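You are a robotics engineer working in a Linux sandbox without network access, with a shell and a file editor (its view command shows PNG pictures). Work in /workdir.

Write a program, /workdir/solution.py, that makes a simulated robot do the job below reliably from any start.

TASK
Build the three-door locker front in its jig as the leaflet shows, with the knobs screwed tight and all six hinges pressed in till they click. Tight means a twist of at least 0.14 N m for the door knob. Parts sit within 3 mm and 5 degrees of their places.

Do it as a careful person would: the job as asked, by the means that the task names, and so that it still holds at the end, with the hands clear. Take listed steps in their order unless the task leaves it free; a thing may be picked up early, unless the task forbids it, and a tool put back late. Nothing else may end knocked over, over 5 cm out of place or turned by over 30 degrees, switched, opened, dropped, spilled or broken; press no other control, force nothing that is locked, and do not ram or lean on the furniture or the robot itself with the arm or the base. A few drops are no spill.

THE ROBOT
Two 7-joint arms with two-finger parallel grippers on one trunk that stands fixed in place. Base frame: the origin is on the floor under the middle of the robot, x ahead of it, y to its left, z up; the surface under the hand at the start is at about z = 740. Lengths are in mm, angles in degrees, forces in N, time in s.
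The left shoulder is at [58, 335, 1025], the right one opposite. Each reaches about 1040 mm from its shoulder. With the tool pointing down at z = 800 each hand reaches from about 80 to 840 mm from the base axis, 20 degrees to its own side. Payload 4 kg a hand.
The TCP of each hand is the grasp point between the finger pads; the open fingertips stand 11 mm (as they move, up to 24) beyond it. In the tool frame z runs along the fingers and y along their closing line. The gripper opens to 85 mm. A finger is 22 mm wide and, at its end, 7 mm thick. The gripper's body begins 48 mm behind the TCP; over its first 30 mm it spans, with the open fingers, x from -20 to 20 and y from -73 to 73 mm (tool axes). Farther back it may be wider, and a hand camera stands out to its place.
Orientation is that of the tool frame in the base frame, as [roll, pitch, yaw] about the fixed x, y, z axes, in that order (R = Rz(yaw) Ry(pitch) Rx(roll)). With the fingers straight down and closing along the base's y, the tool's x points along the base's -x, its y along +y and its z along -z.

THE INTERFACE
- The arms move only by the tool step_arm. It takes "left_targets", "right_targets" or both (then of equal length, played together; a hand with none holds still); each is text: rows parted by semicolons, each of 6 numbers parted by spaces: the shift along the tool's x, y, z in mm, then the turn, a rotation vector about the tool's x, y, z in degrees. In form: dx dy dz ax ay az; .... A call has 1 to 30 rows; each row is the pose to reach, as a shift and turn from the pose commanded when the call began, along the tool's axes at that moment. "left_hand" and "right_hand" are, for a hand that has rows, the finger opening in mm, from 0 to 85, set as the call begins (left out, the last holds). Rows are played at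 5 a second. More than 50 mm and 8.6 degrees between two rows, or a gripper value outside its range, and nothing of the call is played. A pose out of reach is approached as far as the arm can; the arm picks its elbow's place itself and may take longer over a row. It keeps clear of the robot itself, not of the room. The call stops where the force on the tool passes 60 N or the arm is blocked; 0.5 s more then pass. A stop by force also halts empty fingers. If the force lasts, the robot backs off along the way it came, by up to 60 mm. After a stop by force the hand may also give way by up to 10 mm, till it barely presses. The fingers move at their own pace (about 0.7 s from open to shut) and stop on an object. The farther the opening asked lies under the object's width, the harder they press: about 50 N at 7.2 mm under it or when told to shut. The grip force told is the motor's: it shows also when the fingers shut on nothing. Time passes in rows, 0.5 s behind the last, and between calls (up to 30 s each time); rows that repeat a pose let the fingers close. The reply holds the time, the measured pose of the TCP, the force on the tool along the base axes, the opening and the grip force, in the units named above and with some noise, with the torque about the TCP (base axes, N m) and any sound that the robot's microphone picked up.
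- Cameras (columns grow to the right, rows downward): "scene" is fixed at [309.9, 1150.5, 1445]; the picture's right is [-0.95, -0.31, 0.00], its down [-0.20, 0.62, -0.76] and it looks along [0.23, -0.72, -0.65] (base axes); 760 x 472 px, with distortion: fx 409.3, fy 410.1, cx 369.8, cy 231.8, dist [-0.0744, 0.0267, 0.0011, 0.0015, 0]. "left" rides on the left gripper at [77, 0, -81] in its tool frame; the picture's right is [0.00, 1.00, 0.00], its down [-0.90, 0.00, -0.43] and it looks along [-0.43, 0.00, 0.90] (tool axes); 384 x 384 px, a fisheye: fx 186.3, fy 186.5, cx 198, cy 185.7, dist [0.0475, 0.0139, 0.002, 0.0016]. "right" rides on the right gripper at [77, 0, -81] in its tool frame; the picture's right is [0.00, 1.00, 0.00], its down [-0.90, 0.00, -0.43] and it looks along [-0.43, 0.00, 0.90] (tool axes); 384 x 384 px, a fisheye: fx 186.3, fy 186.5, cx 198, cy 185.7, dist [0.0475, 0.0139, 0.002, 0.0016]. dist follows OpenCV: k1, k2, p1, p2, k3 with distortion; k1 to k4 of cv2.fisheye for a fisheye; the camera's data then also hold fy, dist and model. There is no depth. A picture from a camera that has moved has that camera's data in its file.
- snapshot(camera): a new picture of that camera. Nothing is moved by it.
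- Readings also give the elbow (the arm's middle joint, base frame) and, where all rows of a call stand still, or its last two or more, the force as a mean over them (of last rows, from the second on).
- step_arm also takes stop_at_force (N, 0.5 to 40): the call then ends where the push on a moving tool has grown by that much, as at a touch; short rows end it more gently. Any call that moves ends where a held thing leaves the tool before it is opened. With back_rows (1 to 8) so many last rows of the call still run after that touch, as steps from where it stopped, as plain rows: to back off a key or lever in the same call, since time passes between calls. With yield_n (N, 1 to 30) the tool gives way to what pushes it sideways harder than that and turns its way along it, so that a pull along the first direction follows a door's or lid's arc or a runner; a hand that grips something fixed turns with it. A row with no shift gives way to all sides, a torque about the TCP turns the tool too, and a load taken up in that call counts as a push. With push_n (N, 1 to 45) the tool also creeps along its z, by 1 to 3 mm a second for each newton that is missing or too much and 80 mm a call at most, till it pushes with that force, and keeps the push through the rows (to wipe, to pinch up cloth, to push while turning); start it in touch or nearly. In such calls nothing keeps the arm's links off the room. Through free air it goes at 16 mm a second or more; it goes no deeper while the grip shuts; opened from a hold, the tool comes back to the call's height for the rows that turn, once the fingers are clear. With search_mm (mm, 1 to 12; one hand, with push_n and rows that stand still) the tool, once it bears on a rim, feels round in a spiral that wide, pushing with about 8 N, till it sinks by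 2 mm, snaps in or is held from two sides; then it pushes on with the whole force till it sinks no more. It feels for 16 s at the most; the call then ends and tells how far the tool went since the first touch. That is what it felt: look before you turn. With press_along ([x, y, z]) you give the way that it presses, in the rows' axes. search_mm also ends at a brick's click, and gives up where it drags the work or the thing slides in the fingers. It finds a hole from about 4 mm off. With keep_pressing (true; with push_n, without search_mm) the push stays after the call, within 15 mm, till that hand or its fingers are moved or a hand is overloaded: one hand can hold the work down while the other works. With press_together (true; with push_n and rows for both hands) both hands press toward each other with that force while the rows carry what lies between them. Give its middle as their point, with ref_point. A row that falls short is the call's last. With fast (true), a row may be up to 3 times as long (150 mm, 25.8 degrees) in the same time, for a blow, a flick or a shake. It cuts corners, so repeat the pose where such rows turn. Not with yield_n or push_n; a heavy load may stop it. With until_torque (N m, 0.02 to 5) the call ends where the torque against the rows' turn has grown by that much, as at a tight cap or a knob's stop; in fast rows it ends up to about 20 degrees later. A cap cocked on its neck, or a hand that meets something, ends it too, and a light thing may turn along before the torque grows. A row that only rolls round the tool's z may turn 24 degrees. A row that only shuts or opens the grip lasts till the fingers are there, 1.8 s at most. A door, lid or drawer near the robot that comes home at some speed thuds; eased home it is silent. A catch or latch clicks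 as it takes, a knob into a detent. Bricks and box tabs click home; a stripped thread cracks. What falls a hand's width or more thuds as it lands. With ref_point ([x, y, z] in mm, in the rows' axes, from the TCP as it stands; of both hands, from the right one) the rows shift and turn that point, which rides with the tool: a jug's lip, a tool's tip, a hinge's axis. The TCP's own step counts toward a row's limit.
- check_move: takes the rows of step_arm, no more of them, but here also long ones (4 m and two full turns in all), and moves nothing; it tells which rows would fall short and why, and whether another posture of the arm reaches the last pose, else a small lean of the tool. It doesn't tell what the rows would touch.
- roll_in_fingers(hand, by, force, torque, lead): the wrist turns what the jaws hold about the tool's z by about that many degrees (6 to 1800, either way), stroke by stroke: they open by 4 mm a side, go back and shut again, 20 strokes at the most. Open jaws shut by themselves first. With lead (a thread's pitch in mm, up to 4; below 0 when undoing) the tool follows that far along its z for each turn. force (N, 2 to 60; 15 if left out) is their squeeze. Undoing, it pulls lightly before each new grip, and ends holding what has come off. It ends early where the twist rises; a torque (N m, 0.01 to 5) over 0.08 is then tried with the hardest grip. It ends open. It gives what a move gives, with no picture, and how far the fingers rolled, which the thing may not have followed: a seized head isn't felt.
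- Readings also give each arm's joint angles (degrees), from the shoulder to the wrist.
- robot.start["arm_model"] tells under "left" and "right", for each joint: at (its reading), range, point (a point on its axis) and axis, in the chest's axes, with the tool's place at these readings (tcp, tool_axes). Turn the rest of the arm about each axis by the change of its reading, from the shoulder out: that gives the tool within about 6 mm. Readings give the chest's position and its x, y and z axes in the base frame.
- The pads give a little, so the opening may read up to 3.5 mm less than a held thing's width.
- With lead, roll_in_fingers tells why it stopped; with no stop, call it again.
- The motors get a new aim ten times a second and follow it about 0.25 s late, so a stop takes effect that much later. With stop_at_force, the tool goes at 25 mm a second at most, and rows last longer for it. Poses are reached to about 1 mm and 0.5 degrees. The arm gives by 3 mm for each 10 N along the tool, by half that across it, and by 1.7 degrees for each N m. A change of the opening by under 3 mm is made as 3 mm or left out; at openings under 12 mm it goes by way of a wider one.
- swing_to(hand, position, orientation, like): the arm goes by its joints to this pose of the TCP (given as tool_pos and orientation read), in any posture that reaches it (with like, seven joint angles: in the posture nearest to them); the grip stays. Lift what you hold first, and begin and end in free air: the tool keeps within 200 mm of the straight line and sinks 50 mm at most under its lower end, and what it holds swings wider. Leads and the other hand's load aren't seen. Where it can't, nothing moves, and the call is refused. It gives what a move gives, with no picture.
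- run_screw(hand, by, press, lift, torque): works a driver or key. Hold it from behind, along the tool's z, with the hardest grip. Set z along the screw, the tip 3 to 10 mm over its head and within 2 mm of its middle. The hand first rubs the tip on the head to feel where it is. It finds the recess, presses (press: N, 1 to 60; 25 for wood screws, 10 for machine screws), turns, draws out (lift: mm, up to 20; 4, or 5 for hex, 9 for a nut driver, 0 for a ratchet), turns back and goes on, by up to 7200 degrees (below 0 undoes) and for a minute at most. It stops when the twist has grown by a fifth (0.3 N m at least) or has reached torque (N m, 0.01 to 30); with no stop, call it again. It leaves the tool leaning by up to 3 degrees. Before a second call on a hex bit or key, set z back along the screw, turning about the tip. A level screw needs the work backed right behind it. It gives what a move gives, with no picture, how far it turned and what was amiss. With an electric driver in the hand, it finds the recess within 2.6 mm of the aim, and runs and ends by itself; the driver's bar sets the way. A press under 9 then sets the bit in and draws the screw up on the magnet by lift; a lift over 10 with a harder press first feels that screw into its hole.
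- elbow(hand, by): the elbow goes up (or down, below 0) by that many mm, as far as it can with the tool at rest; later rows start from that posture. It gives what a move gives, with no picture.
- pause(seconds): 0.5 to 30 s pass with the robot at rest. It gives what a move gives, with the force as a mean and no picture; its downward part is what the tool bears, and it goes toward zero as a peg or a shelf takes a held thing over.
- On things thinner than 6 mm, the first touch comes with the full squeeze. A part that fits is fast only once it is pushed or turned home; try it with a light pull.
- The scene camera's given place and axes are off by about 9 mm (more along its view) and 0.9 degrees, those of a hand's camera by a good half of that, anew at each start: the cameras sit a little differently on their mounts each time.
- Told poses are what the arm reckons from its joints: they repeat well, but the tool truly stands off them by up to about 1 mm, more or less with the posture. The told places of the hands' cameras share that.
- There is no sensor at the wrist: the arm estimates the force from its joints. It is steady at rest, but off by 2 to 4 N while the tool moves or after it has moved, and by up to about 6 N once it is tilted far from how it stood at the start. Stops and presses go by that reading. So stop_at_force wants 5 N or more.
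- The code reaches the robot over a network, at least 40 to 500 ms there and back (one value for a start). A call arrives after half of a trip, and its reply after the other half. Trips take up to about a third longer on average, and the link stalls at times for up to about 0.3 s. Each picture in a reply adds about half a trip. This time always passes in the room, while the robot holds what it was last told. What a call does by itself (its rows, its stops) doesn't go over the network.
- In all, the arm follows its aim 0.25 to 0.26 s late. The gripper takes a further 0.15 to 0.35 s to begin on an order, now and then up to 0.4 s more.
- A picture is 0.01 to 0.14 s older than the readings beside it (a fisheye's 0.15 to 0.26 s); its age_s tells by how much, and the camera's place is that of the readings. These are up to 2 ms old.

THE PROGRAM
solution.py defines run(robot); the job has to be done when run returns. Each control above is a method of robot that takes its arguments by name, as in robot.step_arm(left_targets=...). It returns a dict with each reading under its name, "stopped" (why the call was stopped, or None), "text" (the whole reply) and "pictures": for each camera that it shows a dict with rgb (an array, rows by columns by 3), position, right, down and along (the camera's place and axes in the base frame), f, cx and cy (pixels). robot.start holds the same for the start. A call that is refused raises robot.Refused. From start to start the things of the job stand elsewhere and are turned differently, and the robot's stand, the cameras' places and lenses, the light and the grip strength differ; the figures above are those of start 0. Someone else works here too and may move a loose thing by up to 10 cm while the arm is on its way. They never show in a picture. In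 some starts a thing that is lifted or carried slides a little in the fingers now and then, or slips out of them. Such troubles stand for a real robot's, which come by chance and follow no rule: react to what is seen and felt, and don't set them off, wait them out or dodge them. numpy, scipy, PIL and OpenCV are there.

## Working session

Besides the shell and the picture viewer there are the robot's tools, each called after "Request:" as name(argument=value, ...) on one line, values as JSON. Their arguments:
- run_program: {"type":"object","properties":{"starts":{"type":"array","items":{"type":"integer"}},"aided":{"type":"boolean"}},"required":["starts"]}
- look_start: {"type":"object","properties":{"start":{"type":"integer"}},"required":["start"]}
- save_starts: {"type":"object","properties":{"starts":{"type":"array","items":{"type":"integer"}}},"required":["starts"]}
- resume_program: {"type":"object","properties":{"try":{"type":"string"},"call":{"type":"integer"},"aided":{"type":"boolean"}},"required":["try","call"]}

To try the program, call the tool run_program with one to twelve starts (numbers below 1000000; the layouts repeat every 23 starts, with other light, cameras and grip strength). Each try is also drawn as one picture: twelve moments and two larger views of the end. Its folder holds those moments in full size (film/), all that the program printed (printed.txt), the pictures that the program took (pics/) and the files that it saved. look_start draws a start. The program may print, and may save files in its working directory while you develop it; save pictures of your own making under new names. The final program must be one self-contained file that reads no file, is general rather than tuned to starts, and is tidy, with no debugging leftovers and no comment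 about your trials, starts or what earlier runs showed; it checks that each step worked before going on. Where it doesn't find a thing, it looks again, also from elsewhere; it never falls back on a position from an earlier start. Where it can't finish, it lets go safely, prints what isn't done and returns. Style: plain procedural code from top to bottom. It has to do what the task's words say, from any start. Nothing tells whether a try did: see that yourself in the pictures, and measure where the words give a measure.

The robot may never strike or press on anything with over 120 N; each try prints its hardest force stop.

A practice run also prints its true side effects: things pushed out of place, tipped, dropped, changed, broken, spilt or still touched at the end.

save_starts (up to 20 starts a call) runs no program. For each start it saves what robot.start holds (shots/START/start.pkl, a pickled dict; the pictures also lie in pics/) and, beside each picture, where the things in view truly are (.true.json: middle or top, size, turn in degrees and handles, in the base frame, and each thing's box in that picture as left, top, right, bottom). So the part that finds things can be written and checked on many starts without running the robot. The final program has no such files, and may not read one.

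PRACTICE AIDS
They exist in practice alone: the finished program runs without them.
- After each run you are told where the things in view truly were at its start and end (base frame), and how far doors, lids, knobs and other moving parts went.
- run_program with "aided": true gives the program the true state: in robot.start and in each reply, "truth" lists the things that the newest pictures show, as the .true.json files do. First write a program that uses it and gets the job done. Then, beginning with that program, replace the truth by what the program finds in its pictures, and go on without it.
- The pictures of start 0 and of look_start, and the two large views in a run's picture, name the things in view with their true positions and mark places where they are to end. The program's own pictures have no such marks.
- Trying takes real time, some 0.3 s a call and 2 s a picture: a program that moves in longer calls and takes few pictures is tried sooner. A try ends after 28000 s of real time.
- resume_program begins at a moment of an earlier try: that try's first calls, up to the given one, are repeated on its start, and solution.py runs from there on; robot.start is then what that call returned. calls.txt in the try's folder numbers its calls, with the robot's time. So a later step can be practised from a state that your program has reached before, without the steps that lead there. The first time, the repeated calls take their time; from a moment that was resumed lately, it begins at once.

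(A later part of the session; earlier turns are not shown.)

```bash
cd /workdir; cat src/20_camera.py src/30_shapes.py
```

```text
# ------------------------------------------------------------------------------------- cameras

CAMERA_MOUNT = frame((77, 0, -81), np.array([[0, -0.9026, -0.4305], [1, 0, 0], [0, -0.4305, 0.9026]]))


def box_points(x, y, z, step):
    sides = [np.linspace(a, b, int(np.ceil(abs(b - a) / step)) + 1) for a, b in (x, y, z)]
    return np.stack(np.meshgrid(*sides), -1).reshape(-1, 3)


def gripper_boxes(opening):
    """Finger pads, finger links and palm, as ranges along the tool's axes."""
    tip, half = tip_length(opening), opening / 2
    boxes = [((-38, 38), (-42, 42), (-140, -52))]
    for s in (1, -1):
        boxes.append(((-11, 11), (s * half, s * (half + 8)), (tip - 36, tip)))
        boxes.append(((-15, 15), (s * max(half - 6, 0), s * (half + 31)), (tip - 58, tip - 36)))
        boxes.append(((-20, 20), (0, s * (52 + half / 2)), (-78, tip - 58)))
    return boxes


def camera_of(view, offset=None):
    """The camera's pose, from the tool's pose and the calibrated offset of its mount."""
    return nudged(view["tool"] @ CAMERA_MOUNT, state["mount"][view["hand"]] if offset is None else offset)


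def pixels(view, points, camera=None):
    q = carried(inv(camera_of(view) if camera is None else camera), points)
    radius = np.maximum(np.hypot(q[..., 0], q[..., 1]), 1e-9)
    angle = np.arctan2(radius, q[..., 2])
    scale = angle * np.polyval(np.r_[view["dist"][3::-1], 1], angle * angle) / radius
    return np.stack([view["cx"] + view["f"] * q[..., 0] * scale, view["cy"] + view["fy"] * q[..., 1] * scale], -1)


def clear_pixels(view):
    """Mask of the pixels that show the scene rather than the lens rim, the gripper or its load."""
    calibrated = state["mount"][view["hand"]].any()
    if view.get("masked") != (calibrated, len(view["hidden"])):
        mask = np.zeros(view["rgb"].shape[:2], np.uint8)
        cv2.circle(mask, (int(view["cx"]), int(view["cy"])), int(view["f"] * 1.12), 1, -1)
        for points in view["hidden"]:
            outline = cv2.convexHull(pixels(view, points).astype(np.float32))
            cv2.fillConvexPoly(mask, outline.round().astype(np.int32), 0)
        margin = np.ones((5, 5) if calibrated else (31, 31), np.uint8)
        view.update(mask=cv2.erode(mask, margin, borderValue=0), masked=(calibrated, len(view["hidden"])))
    return view["mask"]


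def picture(hand):
    """A picture from the hand's camera. The hand must have stood still for two rows."""
    view = dict(order("snapshot", camera=hand)["pictures"][hand])
    hidden = [carried(tool(hand), box_points(*box, 12)) for box in gripper_boxes(float(read(hand, "width")))]
    view.update(hand=hand, tool=tool(hand), hidden=hidden)
    return view


def log_colours(view):
    logs = np.log(cv2.GaussianBlur(view["rgb"].astype(np.float32), (0, 0), 0.7) + 2)
    cast = state["cast"][view["hand"]]
    return logs[..., 0] - logs[..., 1] - cast[0], logs[..., 1] - logs[..., 2] - cast[1], logs[..., 1]


def ground_light(view):
    """The logarithm of the bench's brightness in this picture."""
    if "ground" not in view:
        red, yellow, light = log_colours(view)
        plain = (clear_pixels(view) > 0) & (yellow > 0.06) & (yellow < 0.36) & (light > 3.7)
        ground = np.r_[light[plain & (red < -0.07)], light[plain & (red > 0.13) & (light < 5.05)] + 0.22]
        view["ground"] = np.median(ground) if len(ground) > 1500 else 4.7
    return view["ground"]


def balance_white(views):
    """Takes out a camera's colour cast, by the green of the bench."""
    red, yellow, light = np.concatenate([np.array(log_colours(view))[:, clear_pixels(view) > 0] for view in views], 1)
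    green = (red < -0.05) & (yellow > 0) & (yellow < 0.4) & (light > 3.7)
    if green.sum() > 3000:
        state["cast"][views[0]["hand"]] += (np.median(red[green]) + 0.19, np.median(yellow[green]) - 0.2)


def exposure(view):
    return np.exp(1.6 * (ground_light(view) - 4.7))


def ramp(value, low, high):
    return np.clip((value - low) / (high - low), 0, 1)


def colour_maps(view):
    """Per pixel, from 0 to 1: how well it passes for bench, jig, door, pine or a black part."""
    if "maps" not in view:
        red, yellow, light = log_colours(view)
        light = light - ground_light(view)
        orange = ramp(yellow, 0.38, 0.5) * ramp(red, 0.12, 0.22) * ramp(light, -0.7, -0.4)
        dim = ramp(light, -0.9, -0.7) * ramp(light, 0.5, 0.35)
        view["maps"] = {
            "green": ramp(red, 0, -0.06) * dim,
            "brown": ramp(red, 0.05, 0.11) * dim * (1 - orange),
            "orange": orange,
            "pale": ramp(light, 0.2, 0.4) * ramp(red, -0.09, -0.04) * ramp(yellow, 0.5, 0.4),
            "black": ramp(light, -0.35, -0.6) * ramp(red, -0.08, 0) * ramp(yellow, 0.36, 0.26),
        }
    return view["maps"]


def grid_points(area, z, cell):
    xs, ys = np.arange(area[0], area[1], cell), np.arange(area[2], area[3], cell)
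    return np.stack(np.broadcast_arrays(xs[:, None], ys[None, :], z), -1)


def sample(image, where):
    where = where.astype(np.float32)
    return cv2.remap(image.astype(np.float32), where[..., 0], where[..., 1], cv2.INTER_LINEAR)


def top_view(views, colours, points):
    """Colour maps added up on a level grid, each place taken from the steepest views of it."""
    total, weights = 0, 1e-12
    for view in views:
        where = pixels(view, points)
        ray = camera_of(view)[:3, 3] - points
        distance = np.linalg.norm(ray, axis=-1)
        weight = (sample(clear_pixels(view), where) > 0.99) * (ray[..., 2] / distance) ** 16 * (300 / distance) ** 3
        total = total + weight * sample(sum(colour_maps(view)[colour] for colour in colours), where)
        weights = weights + weight
    return np.minimum(total / weights, 1).astype(np.float32)


def rectangle_kernel(size, yaw, cell, rim):
    """Weights that average a turned rectangle and take off the average of a rim around it."""
    half = int(np.hypot(size[0] / 2 + rim[1], size[1] / 2 + rim[1]) / cell) + 1
    x, y = np.meshgrid(*[np.arange(-half, half + 1) * cell] * 2, indexing="ij")
    c, s = heading(yaw)
    out_x, out_y = abs(c * x + s * y) - size[0] / 2, abs(c * y - s * x) - size[1] / 2
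    inside = np.maximum(out_x, out_y) < -1
    sides = (out_x > rim[0]) & (out_x < rim[1]) & (out_y < 0)
    ends = (out_y > rim[0]) & (out_y < rim[1]) & (out_x < 0)
    return (inside / inside.sum() - 0.6 * sides / sides.sum() - 0.4 * ends / ends.sum()).astype(np.float32)


def find_rectangles(image, points, size, yaws, count, least, rim=(3, 13)):
    """Poses and scores of the best separate rectangles of this size in a top view."""
    cell = points[1, 0, 0] - points[0, 0, 0]
    best, best_yaw = np.full(image.shape, -1.0), np.zeros(image.shape)
    for yaw in yaws:
        score = cv2.filter2D(image, -1, rectangle_kernel(size, yaw, cell, rim), borderType=cv2.BORDER_CONSTANT)
        best_yaw[score > best] = yaw
        best = np.maximum(best, score)
    found = []
    while len(found) < count and best.max() > least:
        at = np.unravel_index(np.argmax(best), best.shape)
        pose = level(*points[at], best_yaw[at])
        found.append((pose, best[at]))
        local = carried(inv(pose), points)
        best[(abs(local[..., 0]) < size[0] * 0.9) & (abs(local[..., 1]) < size[1] * 0.8)] = -1
    return found


# -------------------------------------------------------------------------------- edge fitting
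# An outline is an array of rows: a point on an edge, the edge's outward normal, +1 if the inside
# is the brighter side or -1 if it is the darker one, and a group (along y, along x, or round).

def straight_edge(start, end, sign=1):
    """The outside lies to the right of the way from start to end."""
    start, end = np.array(start, float), np.array(end, float)
    length = np.linalg.norm(end - start)
    dx, dy = (end - start) / length
    places = np.linspace(2, length - 2, max(int(length / 3), 4))
    return np.array([[start[0] + s * dx, start[1] + s * dy, 0, dy, -dx, 0, sign, round(abs(dx))] for s in places])


def box_edges(x, y, sign=1):
    corners = [(x[0], y[0]), (x[1], y[0]), (x[1], y[1]), (x[0], y[1])]
    return np.vstack([straight_edge(corners[k], corners[(k + 1) % 4], sign) for k in range(4)])


def round_edges(centres, radius, sign, count=12):
    normals = heading(np.arange(count) * 360 / count).T
    return np.array([[x + radius * a, y + radius * b, 0, a, b, 0, sign, 2] for x, y in centres for a, b in normals])


def edges_toward(outline, eye):
    """Leaves out the straight edges whose side face the eye sees, as their place is ambiguous."""
    return outline[(outline[:, 7] == 2) | (((outline[:, :3] - eye) * outline[:, 3:6]).sum(1) > -3)]


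def edge_slopes(view, shape, outline, pose, span, camera):
    """Slope of the picture across each edge point, for offsets of up to span mm.

    Returns the offsets, the slopes, the points' pixels and their pixel step for 1 mm outward.
    """
    points, normals = carried(pose, outline[:, :3]), outline[:, 3:6] @ pose[:3, :3].T
    at = pixels(view, points, camera)
    tangent = pixels(view, points + np.cross(pose[:3, 2], normals) * 0.5, camera) - at
    tangent /= np.linalg.norm(tangent, axis=1, keepdims=True)
    step = (pixels(view, points + normals * 0.5, camera) - at) * 2
    step -= tangent * (step * tangent).sum(1, keepdims=True)
    offsets = np.arange(-span - 1.6, span + 1.61, 0.2)
    where = at[:, None] + step[:, None] * offsets[None, :, None]
    if shape["mix"] not in view:
        view[shape["mix"]] = spline_filter((view["rgb"] / 255) ** 1.6 @ shape["mix"] / exposure(view), mode="nearest")
    profiles = map_coordinates(view[shape["mix"]], [where[..., 1], where[..., 0]], mode="nearest", prefilter=False)
    slopes = -gaussian_filter1d(profiles, 2.0, order=1, axis=1) * outline[:, 6:7] / 0.2
    slopes /= np.maximum(np.linalg.norm(step, axis=1, keepdims=True), 0.3)
    slopes[sample(clear_pixels(view), where)[:, 8:-8].min(1) < 0.99] = np.nan
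    return offsets[7:-7], slopes[:, 7:-7], at, step


def edge_points(view, shape, pose, span, camera):
    """The outline's rows that are in sight, those that are found, their pixels and normals."""
    eye = carried(inv(pose), camera[:3, 3])
    outline = edges_toward(shape["outline"], eye)
    outline = outline[np.hypot(*(outline[:, :2] - eye[:2]).T) < 1.9 * eye[2]]
    if not len(outline):
        return outline, outline, np.zeros((0, 2)), np.zeros((0, 2))
    offsets, slopes, at, step = edge_slopes(view, shape, outline, pose, span, camera)
    in_sight = ~np.isnan(slopes[:, 0])
    slopes = np.nan_to_num(slopes)
    peak = 1 + np.argmax(slopes[:, 1:-1] * np.exp(-0.5 * (offsets[1:-1] / span) ** 2), 1)
    rows = np.arange(len(outline))
    for _ in range(3):
        rising = np.sign(slopes[rows, peak + 1] - slopes[rows, peak - 1]).astype(int)
        peak = np.clip(peak + rising * (slopes[rows, peak + rising] > slopes[rows, peak]), 1, len(offsets) - 2)
    a, b, c = slopes[rows, peak - 1], slopes[rows, peak], slopes[rows, peak + 1]
    found = in_sight & (b > shape["faint"]) & (b >= a) & (b >= c)
    offset = offsets[peak] + 0.1 * (a - c) / np.minimum(a - 2 * b + c, -1e-9)
    normal = step / np.linalg.norm(step, axis=1, keepdims=True)
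    return outline[in_sight], outline[found], (at + step * offset[:, None])[found], normal[found]


def fit(views, shape, pose, spread, spans=(7, 3.5, 2, 1.5), pivot=np.eye(4), mount=False):
    """Fits a shape's outline to the views.

    spread holds how far the pose may be off along and about the axes of the pivot, a frame on the
    part (0 where it is certain). Returns the pose and the share of the outline in sight that
    agrees with it; its worst group counts most. With mount, the camera is calibrated on the way.
    """
    hand = views[0]["hand"]
    spread = np.r_[spread, 0.3, (10, 10, 10, 1.5, 1.5, 1.5) if mount else np.zeros(6)]
    free = spread > 0
    values = np.zeros(13)

    def unpack(trial):
        full = np.zeros(13)
        full[free] = trial
        cameras = [camera_of(view, state["mount"][hand] + full[7:] if mount else None) for view in views]
        return nudged(pose @ pivot, full) @ inv(pivot), full[6], cameras

    def errors(trial):
        placed, swell, cameras = unpack(trial)
        return np.concatenate([((pixels(view, carried(placed, rows[:, :3]), camera) - at) * normal).sum(1)
                               + swell * rows[:, 6] for view, camera, (_, rows, at, normal) in zip(views, cameras, seen)])

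    def residuals(trial):
        error = errors(trial) / max(0.5, span / 4)
        return np.r_[np.sign(error) * np.sqrt(np.log1p(error ** 2)), trial / spread[free]]

    for span in spans:
        placed, _, cameras = unpack(values[free])
        seen = [edge_points(view, shape, placed, span, camera) for view, camera in zip(views, cameras)]
        if sum(len(found[1]) for found in seen) < 8:
            return pose, 0.0
        values[free] = least_squares(residuals, values[free], x_scale=spread[free], max_nfev=15, ftol=1e-4).x
    in_sight, found = (np.concatenate([rows[k][:, 7] for rows in seen]) for k in (0, 1))
    agreeing = found[abs(errors(values[free])) < 0.8]
    shares = [((agreeing == group).sum() + 0.5) / ((in_sight == group).sum() + 1) for group in set(shape["outline"][:, 7])]
    if mount:
        state["mount"][hand] = state["mount"][hand] + values[7:]
    return unpack(values[free])[0], float(np.mean(shares) + min(shares)) / 2


# --------------------------------------------------------------------------------------- parts

BOARD = TABLE + 12                      # top of the jig's board
FRAME_TOP = BOARD + 18
BLOCK_TOP, TRAY_TOP = TABLE + 22, TABLE + 14
BENCH = (-288, 462, -685, 685)          # the bench top around the jig's middle
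RAIL_X = 93                             # the rails' middles, to both sides of the jig's middle
NOTCHES = (-294, -98, 98, 294)
BAYS = (-196, 0, 196)
HINGE_Y = (-48, 48)                     # from a door's middle
RAIL_HOLE_X, DOOR_HOLE_X, STUD_X = -7, 62.7, -45.5

RAIL_ENDS = np.r_[-337, [y + side for y in NOTCHES for side in (-18.3, 18.3)], 337].reshape(-1, 2)
RAIL_EDGES = np.vstack([box_edges((-18, 18), y) for y in RAIL_ENDS])
RAIL_HOLES = round_edges([(RAIL_HOLE_X, bay + y) for bay in BAYS for y in HINGE_Y], 3.8, -1)
DOOR_EDGES = box_edges((-73.5, 73.5), (-78.5, 78.5))
DOOR_HOLES = round_edges([(DOOR_HOLE_X, y) for y in HINGE_Y], 3.8, -1)
JIG_EDGES = box_edges((-125, 125), (-353, 353))
HINGE_EDGES = box_edges((-21, 21), (-15, 15), -1)

# depth and rise reach from a part's frame down to its foot and up to its top; turns are the yaws
# at which it fits alike; mix weighs red, green and blue so that its edges stand out.
PINE = dict(colour="pale", mix=(0.5, 0.3, 0.2), faint=0.015, depth=18, rise=0)
BLACK = dict(colour="black", mix=(0.2, 0.6, 0.2), faint=0.006)
SHAPES = {
    "door": dict(colour="orange", mix=(1, 0, -0.6), faint=0.012, depth=18, rise=0, size=(147, 157), count=3,
                 turns=(0,), outline=np.vstack([DOOR_EDGES, DOOR_HOLES])),
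    "drilled rail": dict(PINE, size=(36, 674), count=1, turns=(0,), outline=np.vstack([RAIL_EDGES, RAIL_HOLES])),
    "plain rail": dict(PINE, size=(36, 674), count=1, turns=(0, 180), outline=RAIL_EDGES),
    "stile": dict(PINE, size=(36, 222), count=4, turns=(0, 180), outline=box_edges((-18, 18), (-111, 111))),
    "hinge": dict(BLACK, depth=11, rise=8, size=(42, 32), count=6, turns=(0, 180), outline=np.vstack([
        HINGE_EDGES[(abs(HINGE_EDGES[:, 0]) > 9) & (np.hypot(*HINGE_EDGES[:, :2].T) < 23.5)],
        round_edges([(-11.5, 0), (11.5, 0)], 3.5, 1)])),
    "knob": dict(BLACK, depth=20, rise=6, size=(30, 30), count=3, turns=range(0, 360, 30),
                 outline=round_edges([(0, 0)], 15, -1, 36)),
}
JIG = dict(mix=(1, -1, 0), faint=0.003, size=(250, 706),
           outline=JIG_EDGES[(abs(JIG_EDGES[:, 1]) < 300) | (abs(JIG_EDGES[:, 0]) < 55)])
BARE_DOOR = dict(SHAPES["door"], outline=DOOR_EDGES)
LEAFLET_FOOT = dict(mix=(1, -0.7, 0), faint=0.01, outline=np.array([[0, y, 0, -1, 0, 0, 1, 2] for y in range(-190, 191, 5)]))
```

```bash
cd /workdir; cat src/40_find.py; cat dev/L.py dev/devtail.py dev/e3.py dev/chkfind.py
```

```text
# ------------------------------------------------------------------------------ finding things
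# A solid is the pose of a top face and its size; it fills all the room below that face.

def solids(without=None):
    found = list(state["fixtures"])
    for part in state["parts"]:
        if part is not without:
            shape = SHAPES[part["kind"]]
            found.append((part["pose"] @ level(0, 0, shape["rise"]), shape["size"]))
            if part["kind"] == "door":
                found.append((part["pose"] @ level(STUD_X, 0, 11), (12, 12)))
    return found


def outside(points, pose, size):
    """How far the points lie beside a rectangle; below 0 where they are over it."""
    return (abs(carried(inv(pose), points)[..., :2]) - np.array(size) / 2).max(-1)


def clearance(points, obstacles):
    frames = np.linalg.inv([pose for pose, _ in obstacles])
    local = points @ frames[:, :3, :3].transpose(0, 2, 1) + frames[:, None, :3, 3]
    beside = abs(local[..., :2]) - np.array([size for _, size in obstacles])[:, None] / 2
    return float(np.maximum(beside.max(-1), local[..., 2]).min())


def bench_grid(z):
    x, y = state["jig"][:2, 3]
    return grid_points(np.array(BENCH) + (x, x, y, y), z, 3)


def steepest(views, pose):
    """The views that show this place, the closest and steepest first."""
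    def slant(view):
        ray = camera_of(view)[:3, 3] - pose[:3, 3]
        return np.hypot(*ray[:2]) / ray[2] + np.linalg.norm(ray) / 400

    return sorted((view for view in views if sample(clear_pixels(view), pixels(view, pose[None, None, :3, 3])) > 0), key=slant)


def resting_heights(kind, pose, without=None):
    """The heights at which a part may lie flat in this place."""
    under = [top[2, 3] for top, size in solids(without) if tilt_of(top) < 10 and outside(pose[:3, 3], top, size) < 0]
    floor = max(z for z in under if z < FRAME_TOP + 5)
    heights = [floor + SHAPES[kind]["depth"]]
    if kind == "door" and floor == TABLE:
        heights.insert(0, BLOCK_TOP + 18)
    if kind == "hinge" and floor == TRAY_TOP:
        heights.insert(0, TRAY_TOP + 2)
    return heights


def measure(views, kind, pose, heights):
    """Fits a part that lies flat at one of the heights, or else leans on something."""
    best, best_share = pose, -1.0
    for z in heights:
        for spans in ((6, 3, 2, 1.5), (14, 7, 3.5, 2, 1.5)):
            flat, share = fit(views, SHAPES[kind], flattened(pose, z), (8, 8, 0, 0, 0, 4 * (kind != "knob")), spans)
            if share > best_share + (0.15 if z != heights[0] else 0):
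                best, best_share = flat, share
            if best_share > 0.8:
                return best, best_share
    if kind != "knob":
        leaning, share = fit(views, SHAPES[kind], pose, (10, 10, 15, 8, 8, 4), (12, 7, 3.5, 2, 1.5))
        if share > max(best_share + 0.15, 0.7) and (tilt_of(leaning) > 3.5 or abs(leaning[2, 3] - best[2, 3]) > 4):
            return leaning, share
    return best, best_share


def find(views, kind, count):
    """Adds up to count parts of this kind that the views show and that are not known yet."""
    shape = SHAPES[kind]
    points = bench_grid(BLOCK_TOP + 18 if kind == "door" else TABLE + 18)
    image = top_view(views, [shape["colour"]], points)
    for part in state["parts"]:
        if SHAPES[part["kind"]]["colour"] == shape["colour"]:
            image[outside(points, part["pose"], SHAPES[part["kind"]]["size"]) < 4] = 0
    leaflet = carried(inv(state["leaflet"]), points)
    image[(leaflet[..., 0] > 0) & (abs(leaflet[..., 1]) < 215 + leaflet[..., 0] * (shape["colour"] == "black") / 4)] = 0
    yaws = np.arange(-90, 90, min(1000 / shape["size"][1], 15))
    guesses = [level(0, 0, 0, yaw) for yaw in {"door": (0, 90, 180, 270), "drilled rail": (0, 180)}.get(kind, (0,))]
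    guesses += [level(0, y, 0) for y in (-20, 20) if kind == "stile"]
    found = []
    for pose, score in find_rectangles(image, points, shape["size"], yaws, shape["count"] + 2, 0.3):
        fits = [(pose, 0)]
        for view in steepest(views, pose)[:3]:
            if max(share for _, share in fits) < 0.8:
                fits += [measure([view], kind, pose @ guess, resting_heights(kind, pose)) for guess in guesses]
        pose, share = max(fits, key=lambda result: result[1])
        found.append((pose, (2 * share + score) / 3))
    for pose, share in sorted(found, key=lambda result: -result[1])[:count]:
        if share > 0.55:
            state["parts"].append({"kind": kind, "pose": pose, "placed": False})
    state.setdefault("dbg", {})[kind] = [round(float(s), 2) for _, s in found]


def find_fixtures(views):
    """Notes the bench, the trunk, the jig with its pockets, the hinge tray and free blocks."""
    jig = state["jig"]
    state["fixtures"] = [(level(0, 0, TABLE), (9000, 9000)), (level(0, 0, 1300), (290, 600)), (jig, JIG["size"])]
    state["fixtures"] += [(jig @ level(x, y, 14), (63, 36)) for x in (-RAIL_X, RAIL_X) for y in (-335, 335)]
    for z, size, colours, count in ((TRAY_TOP, (126, 164), ["brown", "black"], 1), (BLOCK_TOP, (84, 84), ["brown"], 3)):
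        points = bench_grid(z)
        image = top_view(views, colours, points)
        for top, known in state["fixtures"][2:]:
            image[outside(points, top, known) < 6] = 0
        state["fixtures"] += [(pose, size) for pose, _ in find_rectangles(image, points, size, range(-90, 90, 3), count, 0.65)]


def find_leaflet(views):
    """Notes the leaflet, which leans back from its foot behind the jig."""
    points = bench_grid(TABLE + 8)
    ahead = carried(inv(state["jig"]), points)[..., 0]
    image = (1 - top_view(views, ["green"], points)) * (ahead > 170) * ramp(ahead, 900, 200)
    for part in state["parts"]:
        image[outside(points, part["pose"], SHAPES[part["kind"]]["size"]) < 8] = 0
    foot = find_rectangles(image, points, (40, 420), np.arange(-8, 8.1, 1), 1, 0.3, rim=(2, 12))
    state["leaflet"] = state["jig"] @ level(215, 0, -12)
    if foot:
        rough = flattened(foot[0][0], TABLE) @ level(-24, 0, 0)
        state["leaflet"] = fit(steepest(views, rough)[:2], LEAFLET_FOOT, rough, (20, 0, 0, 0, 0, 5), (24, 12, 5, 2))[0]
    face = state["leaflet"] @ frame(axes=turn((0, -60, 0))) @ level(150, 0, 2)
    state["fixtures"].append((face, (320, 440 if foot else 600)))


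def take_stock(views):
    state["leaflet"] = state["jig"] @ level(BENCH[1], 0, 0)
    find_fixtures(views)
    for kind in ("door", "drilled rail", "plain rail", "stile"):
        find(views, kind, SHAPES[kind]["count"])
    find_leaflet(views)
    for kind in ("hinge", "knob"):
        find(views, kind, SHAPES[kind]["count"])
import sys,pickle,json,glob,numpy as np,cv2
sys.path.insert(0,'/workdir/dev')
from geo import mont
src=''.join(open(f).read() for f in sorted(glob.glob('/workdir/src/[0-9]*.py')))
exec(compile(src,'all.py','exec'))
np.set_printoptions(suppress=True,precision=2,linewidth=200)
def load(run):
    d=pickle.load(open(f'/workdir/runs/{run}/log.pkl','rb')); state.clear(); state.update(d['state']); return d['views']
def topim(view,x,y,z,w,h,res):
    "up=+x right=-y"
    u,v=np.meshgrid(np.arange(int(w/res))*res,np.arange(int(h/res))*res)
    P=np.stack([x+h/2-v,y+w/2-u,0*u+z],-1); m=pixels(view,P).astype(np.float32)
    return cv2.remap(view['rgb'],m[...,0],m[...,1],cv2.INTER_CUBIC)[:,:,::-1].copy()
def mosaic(views,area,z,cell):
    pts=grid_points(area,z,cell); tot=0;W=1e-12
    for view in views:
        where=pixels(view,pts); ray=camera_of(view)[:3,3]-pts
        w=((sample(clear_pixels(view),where)>0.99)*(ray[...,2]/np.linalg.norm(ray,axis=-1))**16)[...,None]
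        tot=tot+w*sample(view['rgb'],where);W=W+w
    return np.clip(tot/W,0,255).astype(np.uint8)[::-1,::-1,::-1].copy()
def load(run):
    d=pickle.load(open(f'/workdir/runs/{run}/log.pkl','rb')); state.clear(); state.update(d['state'])
    for v in d['views']:
        if 'hidden' not in v: v['hidden']=[carried(v['tool'], box_points(*box, 12)) for box in gripper_boxes(v['opening'])]
    return d['views']
def truth(s):
    seen={}
    for n in range(s%23,130,23):
        for f in glob.glob(f'/workdir/shots/{n}/pics/*.true.json'):
            for t in json.load(open(f))['things']:
                if not any(k[0]==t['name'] and np.hypot(k[1][0]-t['centre'][0],k[1][1]-t['centre'][1])<5 for k in seen): seen[(t['name'],tuple(t['centre']))]=t
    return list(seen.values())
def jig_of(s):
    d=min([t['centre'] for t in truth(s) if t['name']=='locker door'],key=lambda c:c[1]); return level(round(d[0]+10,-1),round(d[1]+478,-1),BOARD)
def draw(view,shape,pose,scale=3,im=None,col=(0,255,255)):
    if im is None:
        im=cv2.resize(view['rgb'][:,:,::-1],None,fx=scale,fy=scale,interpolation=cv2.INTER_CUBIC)
        m=cv2.resize(clear_pixels(view),None,fx=scale,fy=scale,interpolation=cv2.INTER_NEAREST); cv2.drawContours(im,cv2.findContours(m,cv2.RETR_LIST,cv2.CHAIN_APPROX_NONE)[0],-1,(255,0,0),1)
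    if shape is not None:
        for p in pixels(view,carried(pose,shape['outline'][:,:3])): cv2.circle(im,tuple(int(round(v)) for v in (p+0.5)*scale-0.5),1,col,-1)
    return im


import pickle, time, traceback
_picture = picture
def picture(hand):
    view = _picture(hand); state.setdefault('log_views', []).append(view); view['n'] = len(state['log_views']) - 1
    view['stack'] = [f.name for f in traceback.extract_stack()[-4:-1]]; view['t'] = state['reading']['t']
    return view
def dump():
    pickle.dump({'views': [{k: v for k, v in w.items() if k != 'maps'} for w in state.get('log_views', [])],
                 'state': {k: v for k, v in state.items() if k not in ('robot', 'log_views')}}, open('log.pkl', 'wb'))
def rep(h, tag=''):
    r = state['reading']; print(tag, 't', r['t'], r[h+'_tool_pos'], r[h+'_orientation'], 'F', r[h+'_wrist_force'], 'M', r[h+'_moment'], 'w', r[h+'_width'], r[h+'_grasp_force'], [l[:150] for l in r['text'].split('\n') if not l.startswith(('left', 'right', 'chest', 't:'))])
np.set_printoptions(suppress=True, precision=2, linewidth=200)
SURVEY = {"right": ((445, -230, 0), (700, -200, 15)), "left": ((445, 680, 0), (640, 640, 15), (700, 250, 15), (445, 230, 0))}
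def calib(hand, door):
    views=[]
    for yaw, x, y, z, pitch, roll in ((90,-35,35,125,0,0),(90,35,-35,200,-12,0),(135,0,0,110,22,0),(180,30,-40,115,0,0),(180,-30,0,150,12,20),(270,-35,-30,120,0,0),(270,20,35,170,15,-12)):
        yaw*=SIDE[hand]
        pose=tool_pose((0,0,0),yaw,heading(yaw)*pitch+heading(yaw+90)*roll)
        pose[:3,3]=door[:3,3]+(x,y*SIDE[hand],z)-pose[:3,:3]@CAMERA_MOUNT[:3,3]
        if not reaches(hand,pose): print('skip',yaw); continue
        move(hand,pose,hold=2); views.append(picture(hand))
    return views
def run(robot):
    state.update(robot=robot, reading=robot.start, mount={h: np.zeros(6) for h in HANDS})
    try:
        for hand in ("right","left"):
            views=[]
            for x,y,pitch in SURVEY[hand]:
                move(hand, tool_pose((x,y,1040),180,(pitch,0)),hold=2); views.append(picture(hand))
            pts=grid_points((200,900,-600,1000),DOOR_ON_BLOCK,3.0)
            im,_=top_view(views,'orange',pts)
            doors=find_rectangles(im,pts,DOOR_SIZE,range(-45,45,3),3,0.6)
            door=min(doors,key=lambda d:np.linalg.norm(d[:3,3]-SHOULDER[hand]))
            print(hand,[d[:3,3] for d in doors])
            cv=calib(hand,door)
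            pose,q,off=fit(cv,DOOR,door,(20,20,0.5,0,0,5),spans=(16,8,3,1.5),mount=True)
            print(pose[:3,3],yaw_of(pose),q,off); state['mount'][hand]=off
            if hand=='right':
                t0=tool(hand); rng=np.random.default_rng(1)
                for k in range(6):
                    goal=nudged(t0,np.r_[rng.uniform(-10,10,3),0,0,0])
                    amp=[0,0,2,2,1.2,1.2][k]
                    for it in range(3):
                        rows=[nudged(goal,amp*(1-j/6)*(-1)**j*np.array([1,0.7,0.8,0.25,-0.3,0.4])) for j in range(6)] if amp else []
                        play(hand,rows+[goal]*2); print(amp,it,between(goal,tool(hand)))
                move(hand, tool_pose((350,-450,1000),180))
    finally: dump()
exec(open('/workdir/dev/L.py').read())
import time
N={'door':'locker door','hinge':'knock-in hinge','knob':'door knob'}
for run in sys.argv[1:]:
    s=int(run.split('start')[1])
    V=load(run); sv=V[:20]; J=jig_of(s)
    state.update(jig=J,parts=[]); t0=time.time()
    state['cast']={h:np.zeros(2) for h in HANDS}
    for h in HANDS: balance_white([v for v in sv if v['hand']==h][:2])
    take_stock(sv)
    T=truth(s); out=[]
    for k in SHAPES:
        P=[p for p in state['parts'] if p['kind']==k]
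        if len(P)<SHAPES[k]['count']: out.append(f'MISSING {k}')
        for t in T:
            if t['name']==N.get(k,k) and P:
                p=min(P,key=lambda p:np.hypot(*(p['pose'][:2,3]-t['centre'][:2])))['pose']; d=np.hypot(*(p[:2,3]-t['centre'][:2]))
                dy=wrap(yaw_of(p)-t['yaw']-90*(k!='stile'),360/len(SHAPES[k]['turns'])) if k!='knob' else 0
                if d>4.5 or abs(dy)>(3 if k=='hinge' else 1.2) or tilt_of(p)>0.1: out.append(f"{k} d{d:.1f} y{dy:.1f} t{tilt_of(p):.1f} z{p[2,3]:.0f}")
    sc={k[:4]:(sorted(v)[::-1]+[0]*9)[SHAPES[k]['count']-1:SHAPES[k]['count']+1] for k,v in state['dbg'].items()}
    print(s,between(J,state['leaflet'])[[0,1,5]].round(),sc,out,round(time.time()-t0))
```

View /workdir/start0/pics/000_scene.png

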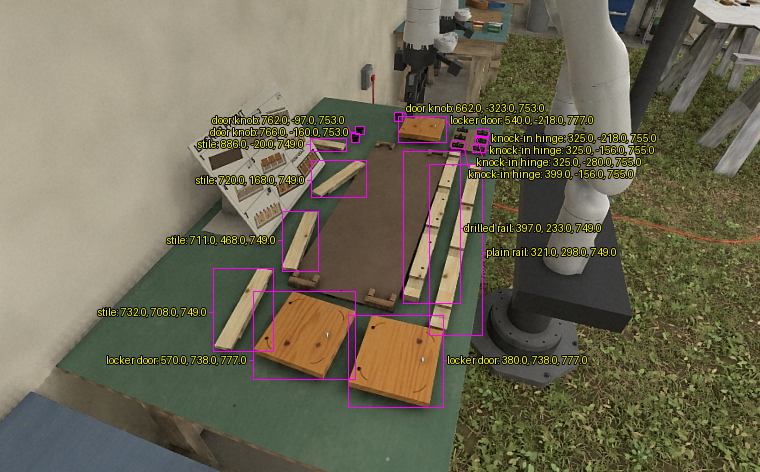

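```bash
cd /workdir; ls runs runs/010_start0 dev shots; python3 dev/chkfind.py 010_start6 010_start0; cat shots/0/pics/*scene*.true.json | head -c 1500
```

```text
dev:
L.py
M7.pkl
bundle.py
c1.py
chkfind.py
col.py
devtail.py
e1.py
e2.py
e3.py
fit0.py
geo.py
lib0.py
t0.py
v1.py
v7.py

runs:
002_start1
004_start0
005_start0
006_start0
007_start0
008_start0
008_start23
010_start0
010_start1
010_start10
010_start11
010_start2
010_start3
010_start4
010_start5
010_start6
010_start7
010_start8
010_start9

runs/010_start0:
calls.txt
film
film.png
log.pkl
pics
printed.txt
solution.py

shots:
0
1
10
100
101
102
103
104
105
106
107
108
109
11
110
111
112
113
114
115
116
117
118
119
12
13
14
15
16
17
18
19
2
20
21
22
23
24
3
34
4
46
5
57
6
7
8
9
6 [229. -46.   1.] {'door': [0.89, 0], 'dril': [0.89, 0.57], 'plai': [0.87, 0.28], 'stil': [0.88, 0.5], 'hing': [0.84, 0.47], 'knob': [0.8, 0.56]} [] 14
0 [248.  44.   0.] {'door': [0.93, 0], 'dril': [0.94, 0.59], 'plai': [0.9, 0.45], 'stil': [0.94, 0.61], 'hing': [0.81, 0.49], 'knob': [0.79, 0.52]} [] 15
{"time_s": 0.0, "things": [{"name": "plain rail", "centre": [321.0, 298.0, 749.0], "size": [674.0, 36.0, 18.0], "yaw": -90.0, "tilt": 0, "foot_top_z": [740.0, 758.0], "box": [429, 164, 482, 335]}, {"name": "drilled rail", "centre": [397.0, 233.0, 749.0], "size": [674.0, 36.0, 18.0], "yaw": -90.0, "tilt": 0, "foot_top_z": [740.0, 758.0], "box": [403, 151, 460, 303]}, {"name": "stile", "centre": [732.0, 708.0, 749.0], "size": [36.0, 222.0, 18.0], "yaw": -174.0, "tilt": 0, "foot_top_z": [740.0, 758.0], "box": [213, 268, 273, 351]}, {"name": "stile", "centre": [711.0, 468.0, 749.0], "size": [36.0, 222.0, 18.0], "yaw": 10.0, "tilt": 0, "foot_top_z": [740.0, 758.0], "box": [282, 211, 318, 271]}, {"name": "stile", "centre": [720.0, 168.0, 749.0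], "size": [36.0, 222.0, 18.0], "yaw": -18.0, "tilt": 0, "foot_top_z": [740.0, 758.0], "box": [311, 160, 366, 197]}, {"name": "stile", "centre": [886.0, -20.0, 749.0], "size": [36.0, 222.0, 18.0], "yaw": 89.0, "tilt": 0, "foot_top_z": [740.0, 758.0], "box": [310, 138, 346, 151]}, {"name": "locker door", "centre": [380.0, 738.0, 777.0], "size": [157.0, 147.0, 29.0], "yaw": -88.0, "tilt": 0, "foot_top_z": [762.0, 791.0], "box": [348, 315, 443, 407]}, {"name": "locker door", "centre": [570.0, 738.0, 777.0], "size": [157.0, 147.0, 29.0], "yaw": -93.0, "tilt": 0, "foot_top_z": [762.0, 791.0], "box": [253, 291, 355, 379]}, {"name": "locker door", "centre": [540.0, -218.0, 777.0], "size": [157.0, 147.0, 29.0], "yaw": -88.0, "tilt": 0, "foot_top_z": [
```

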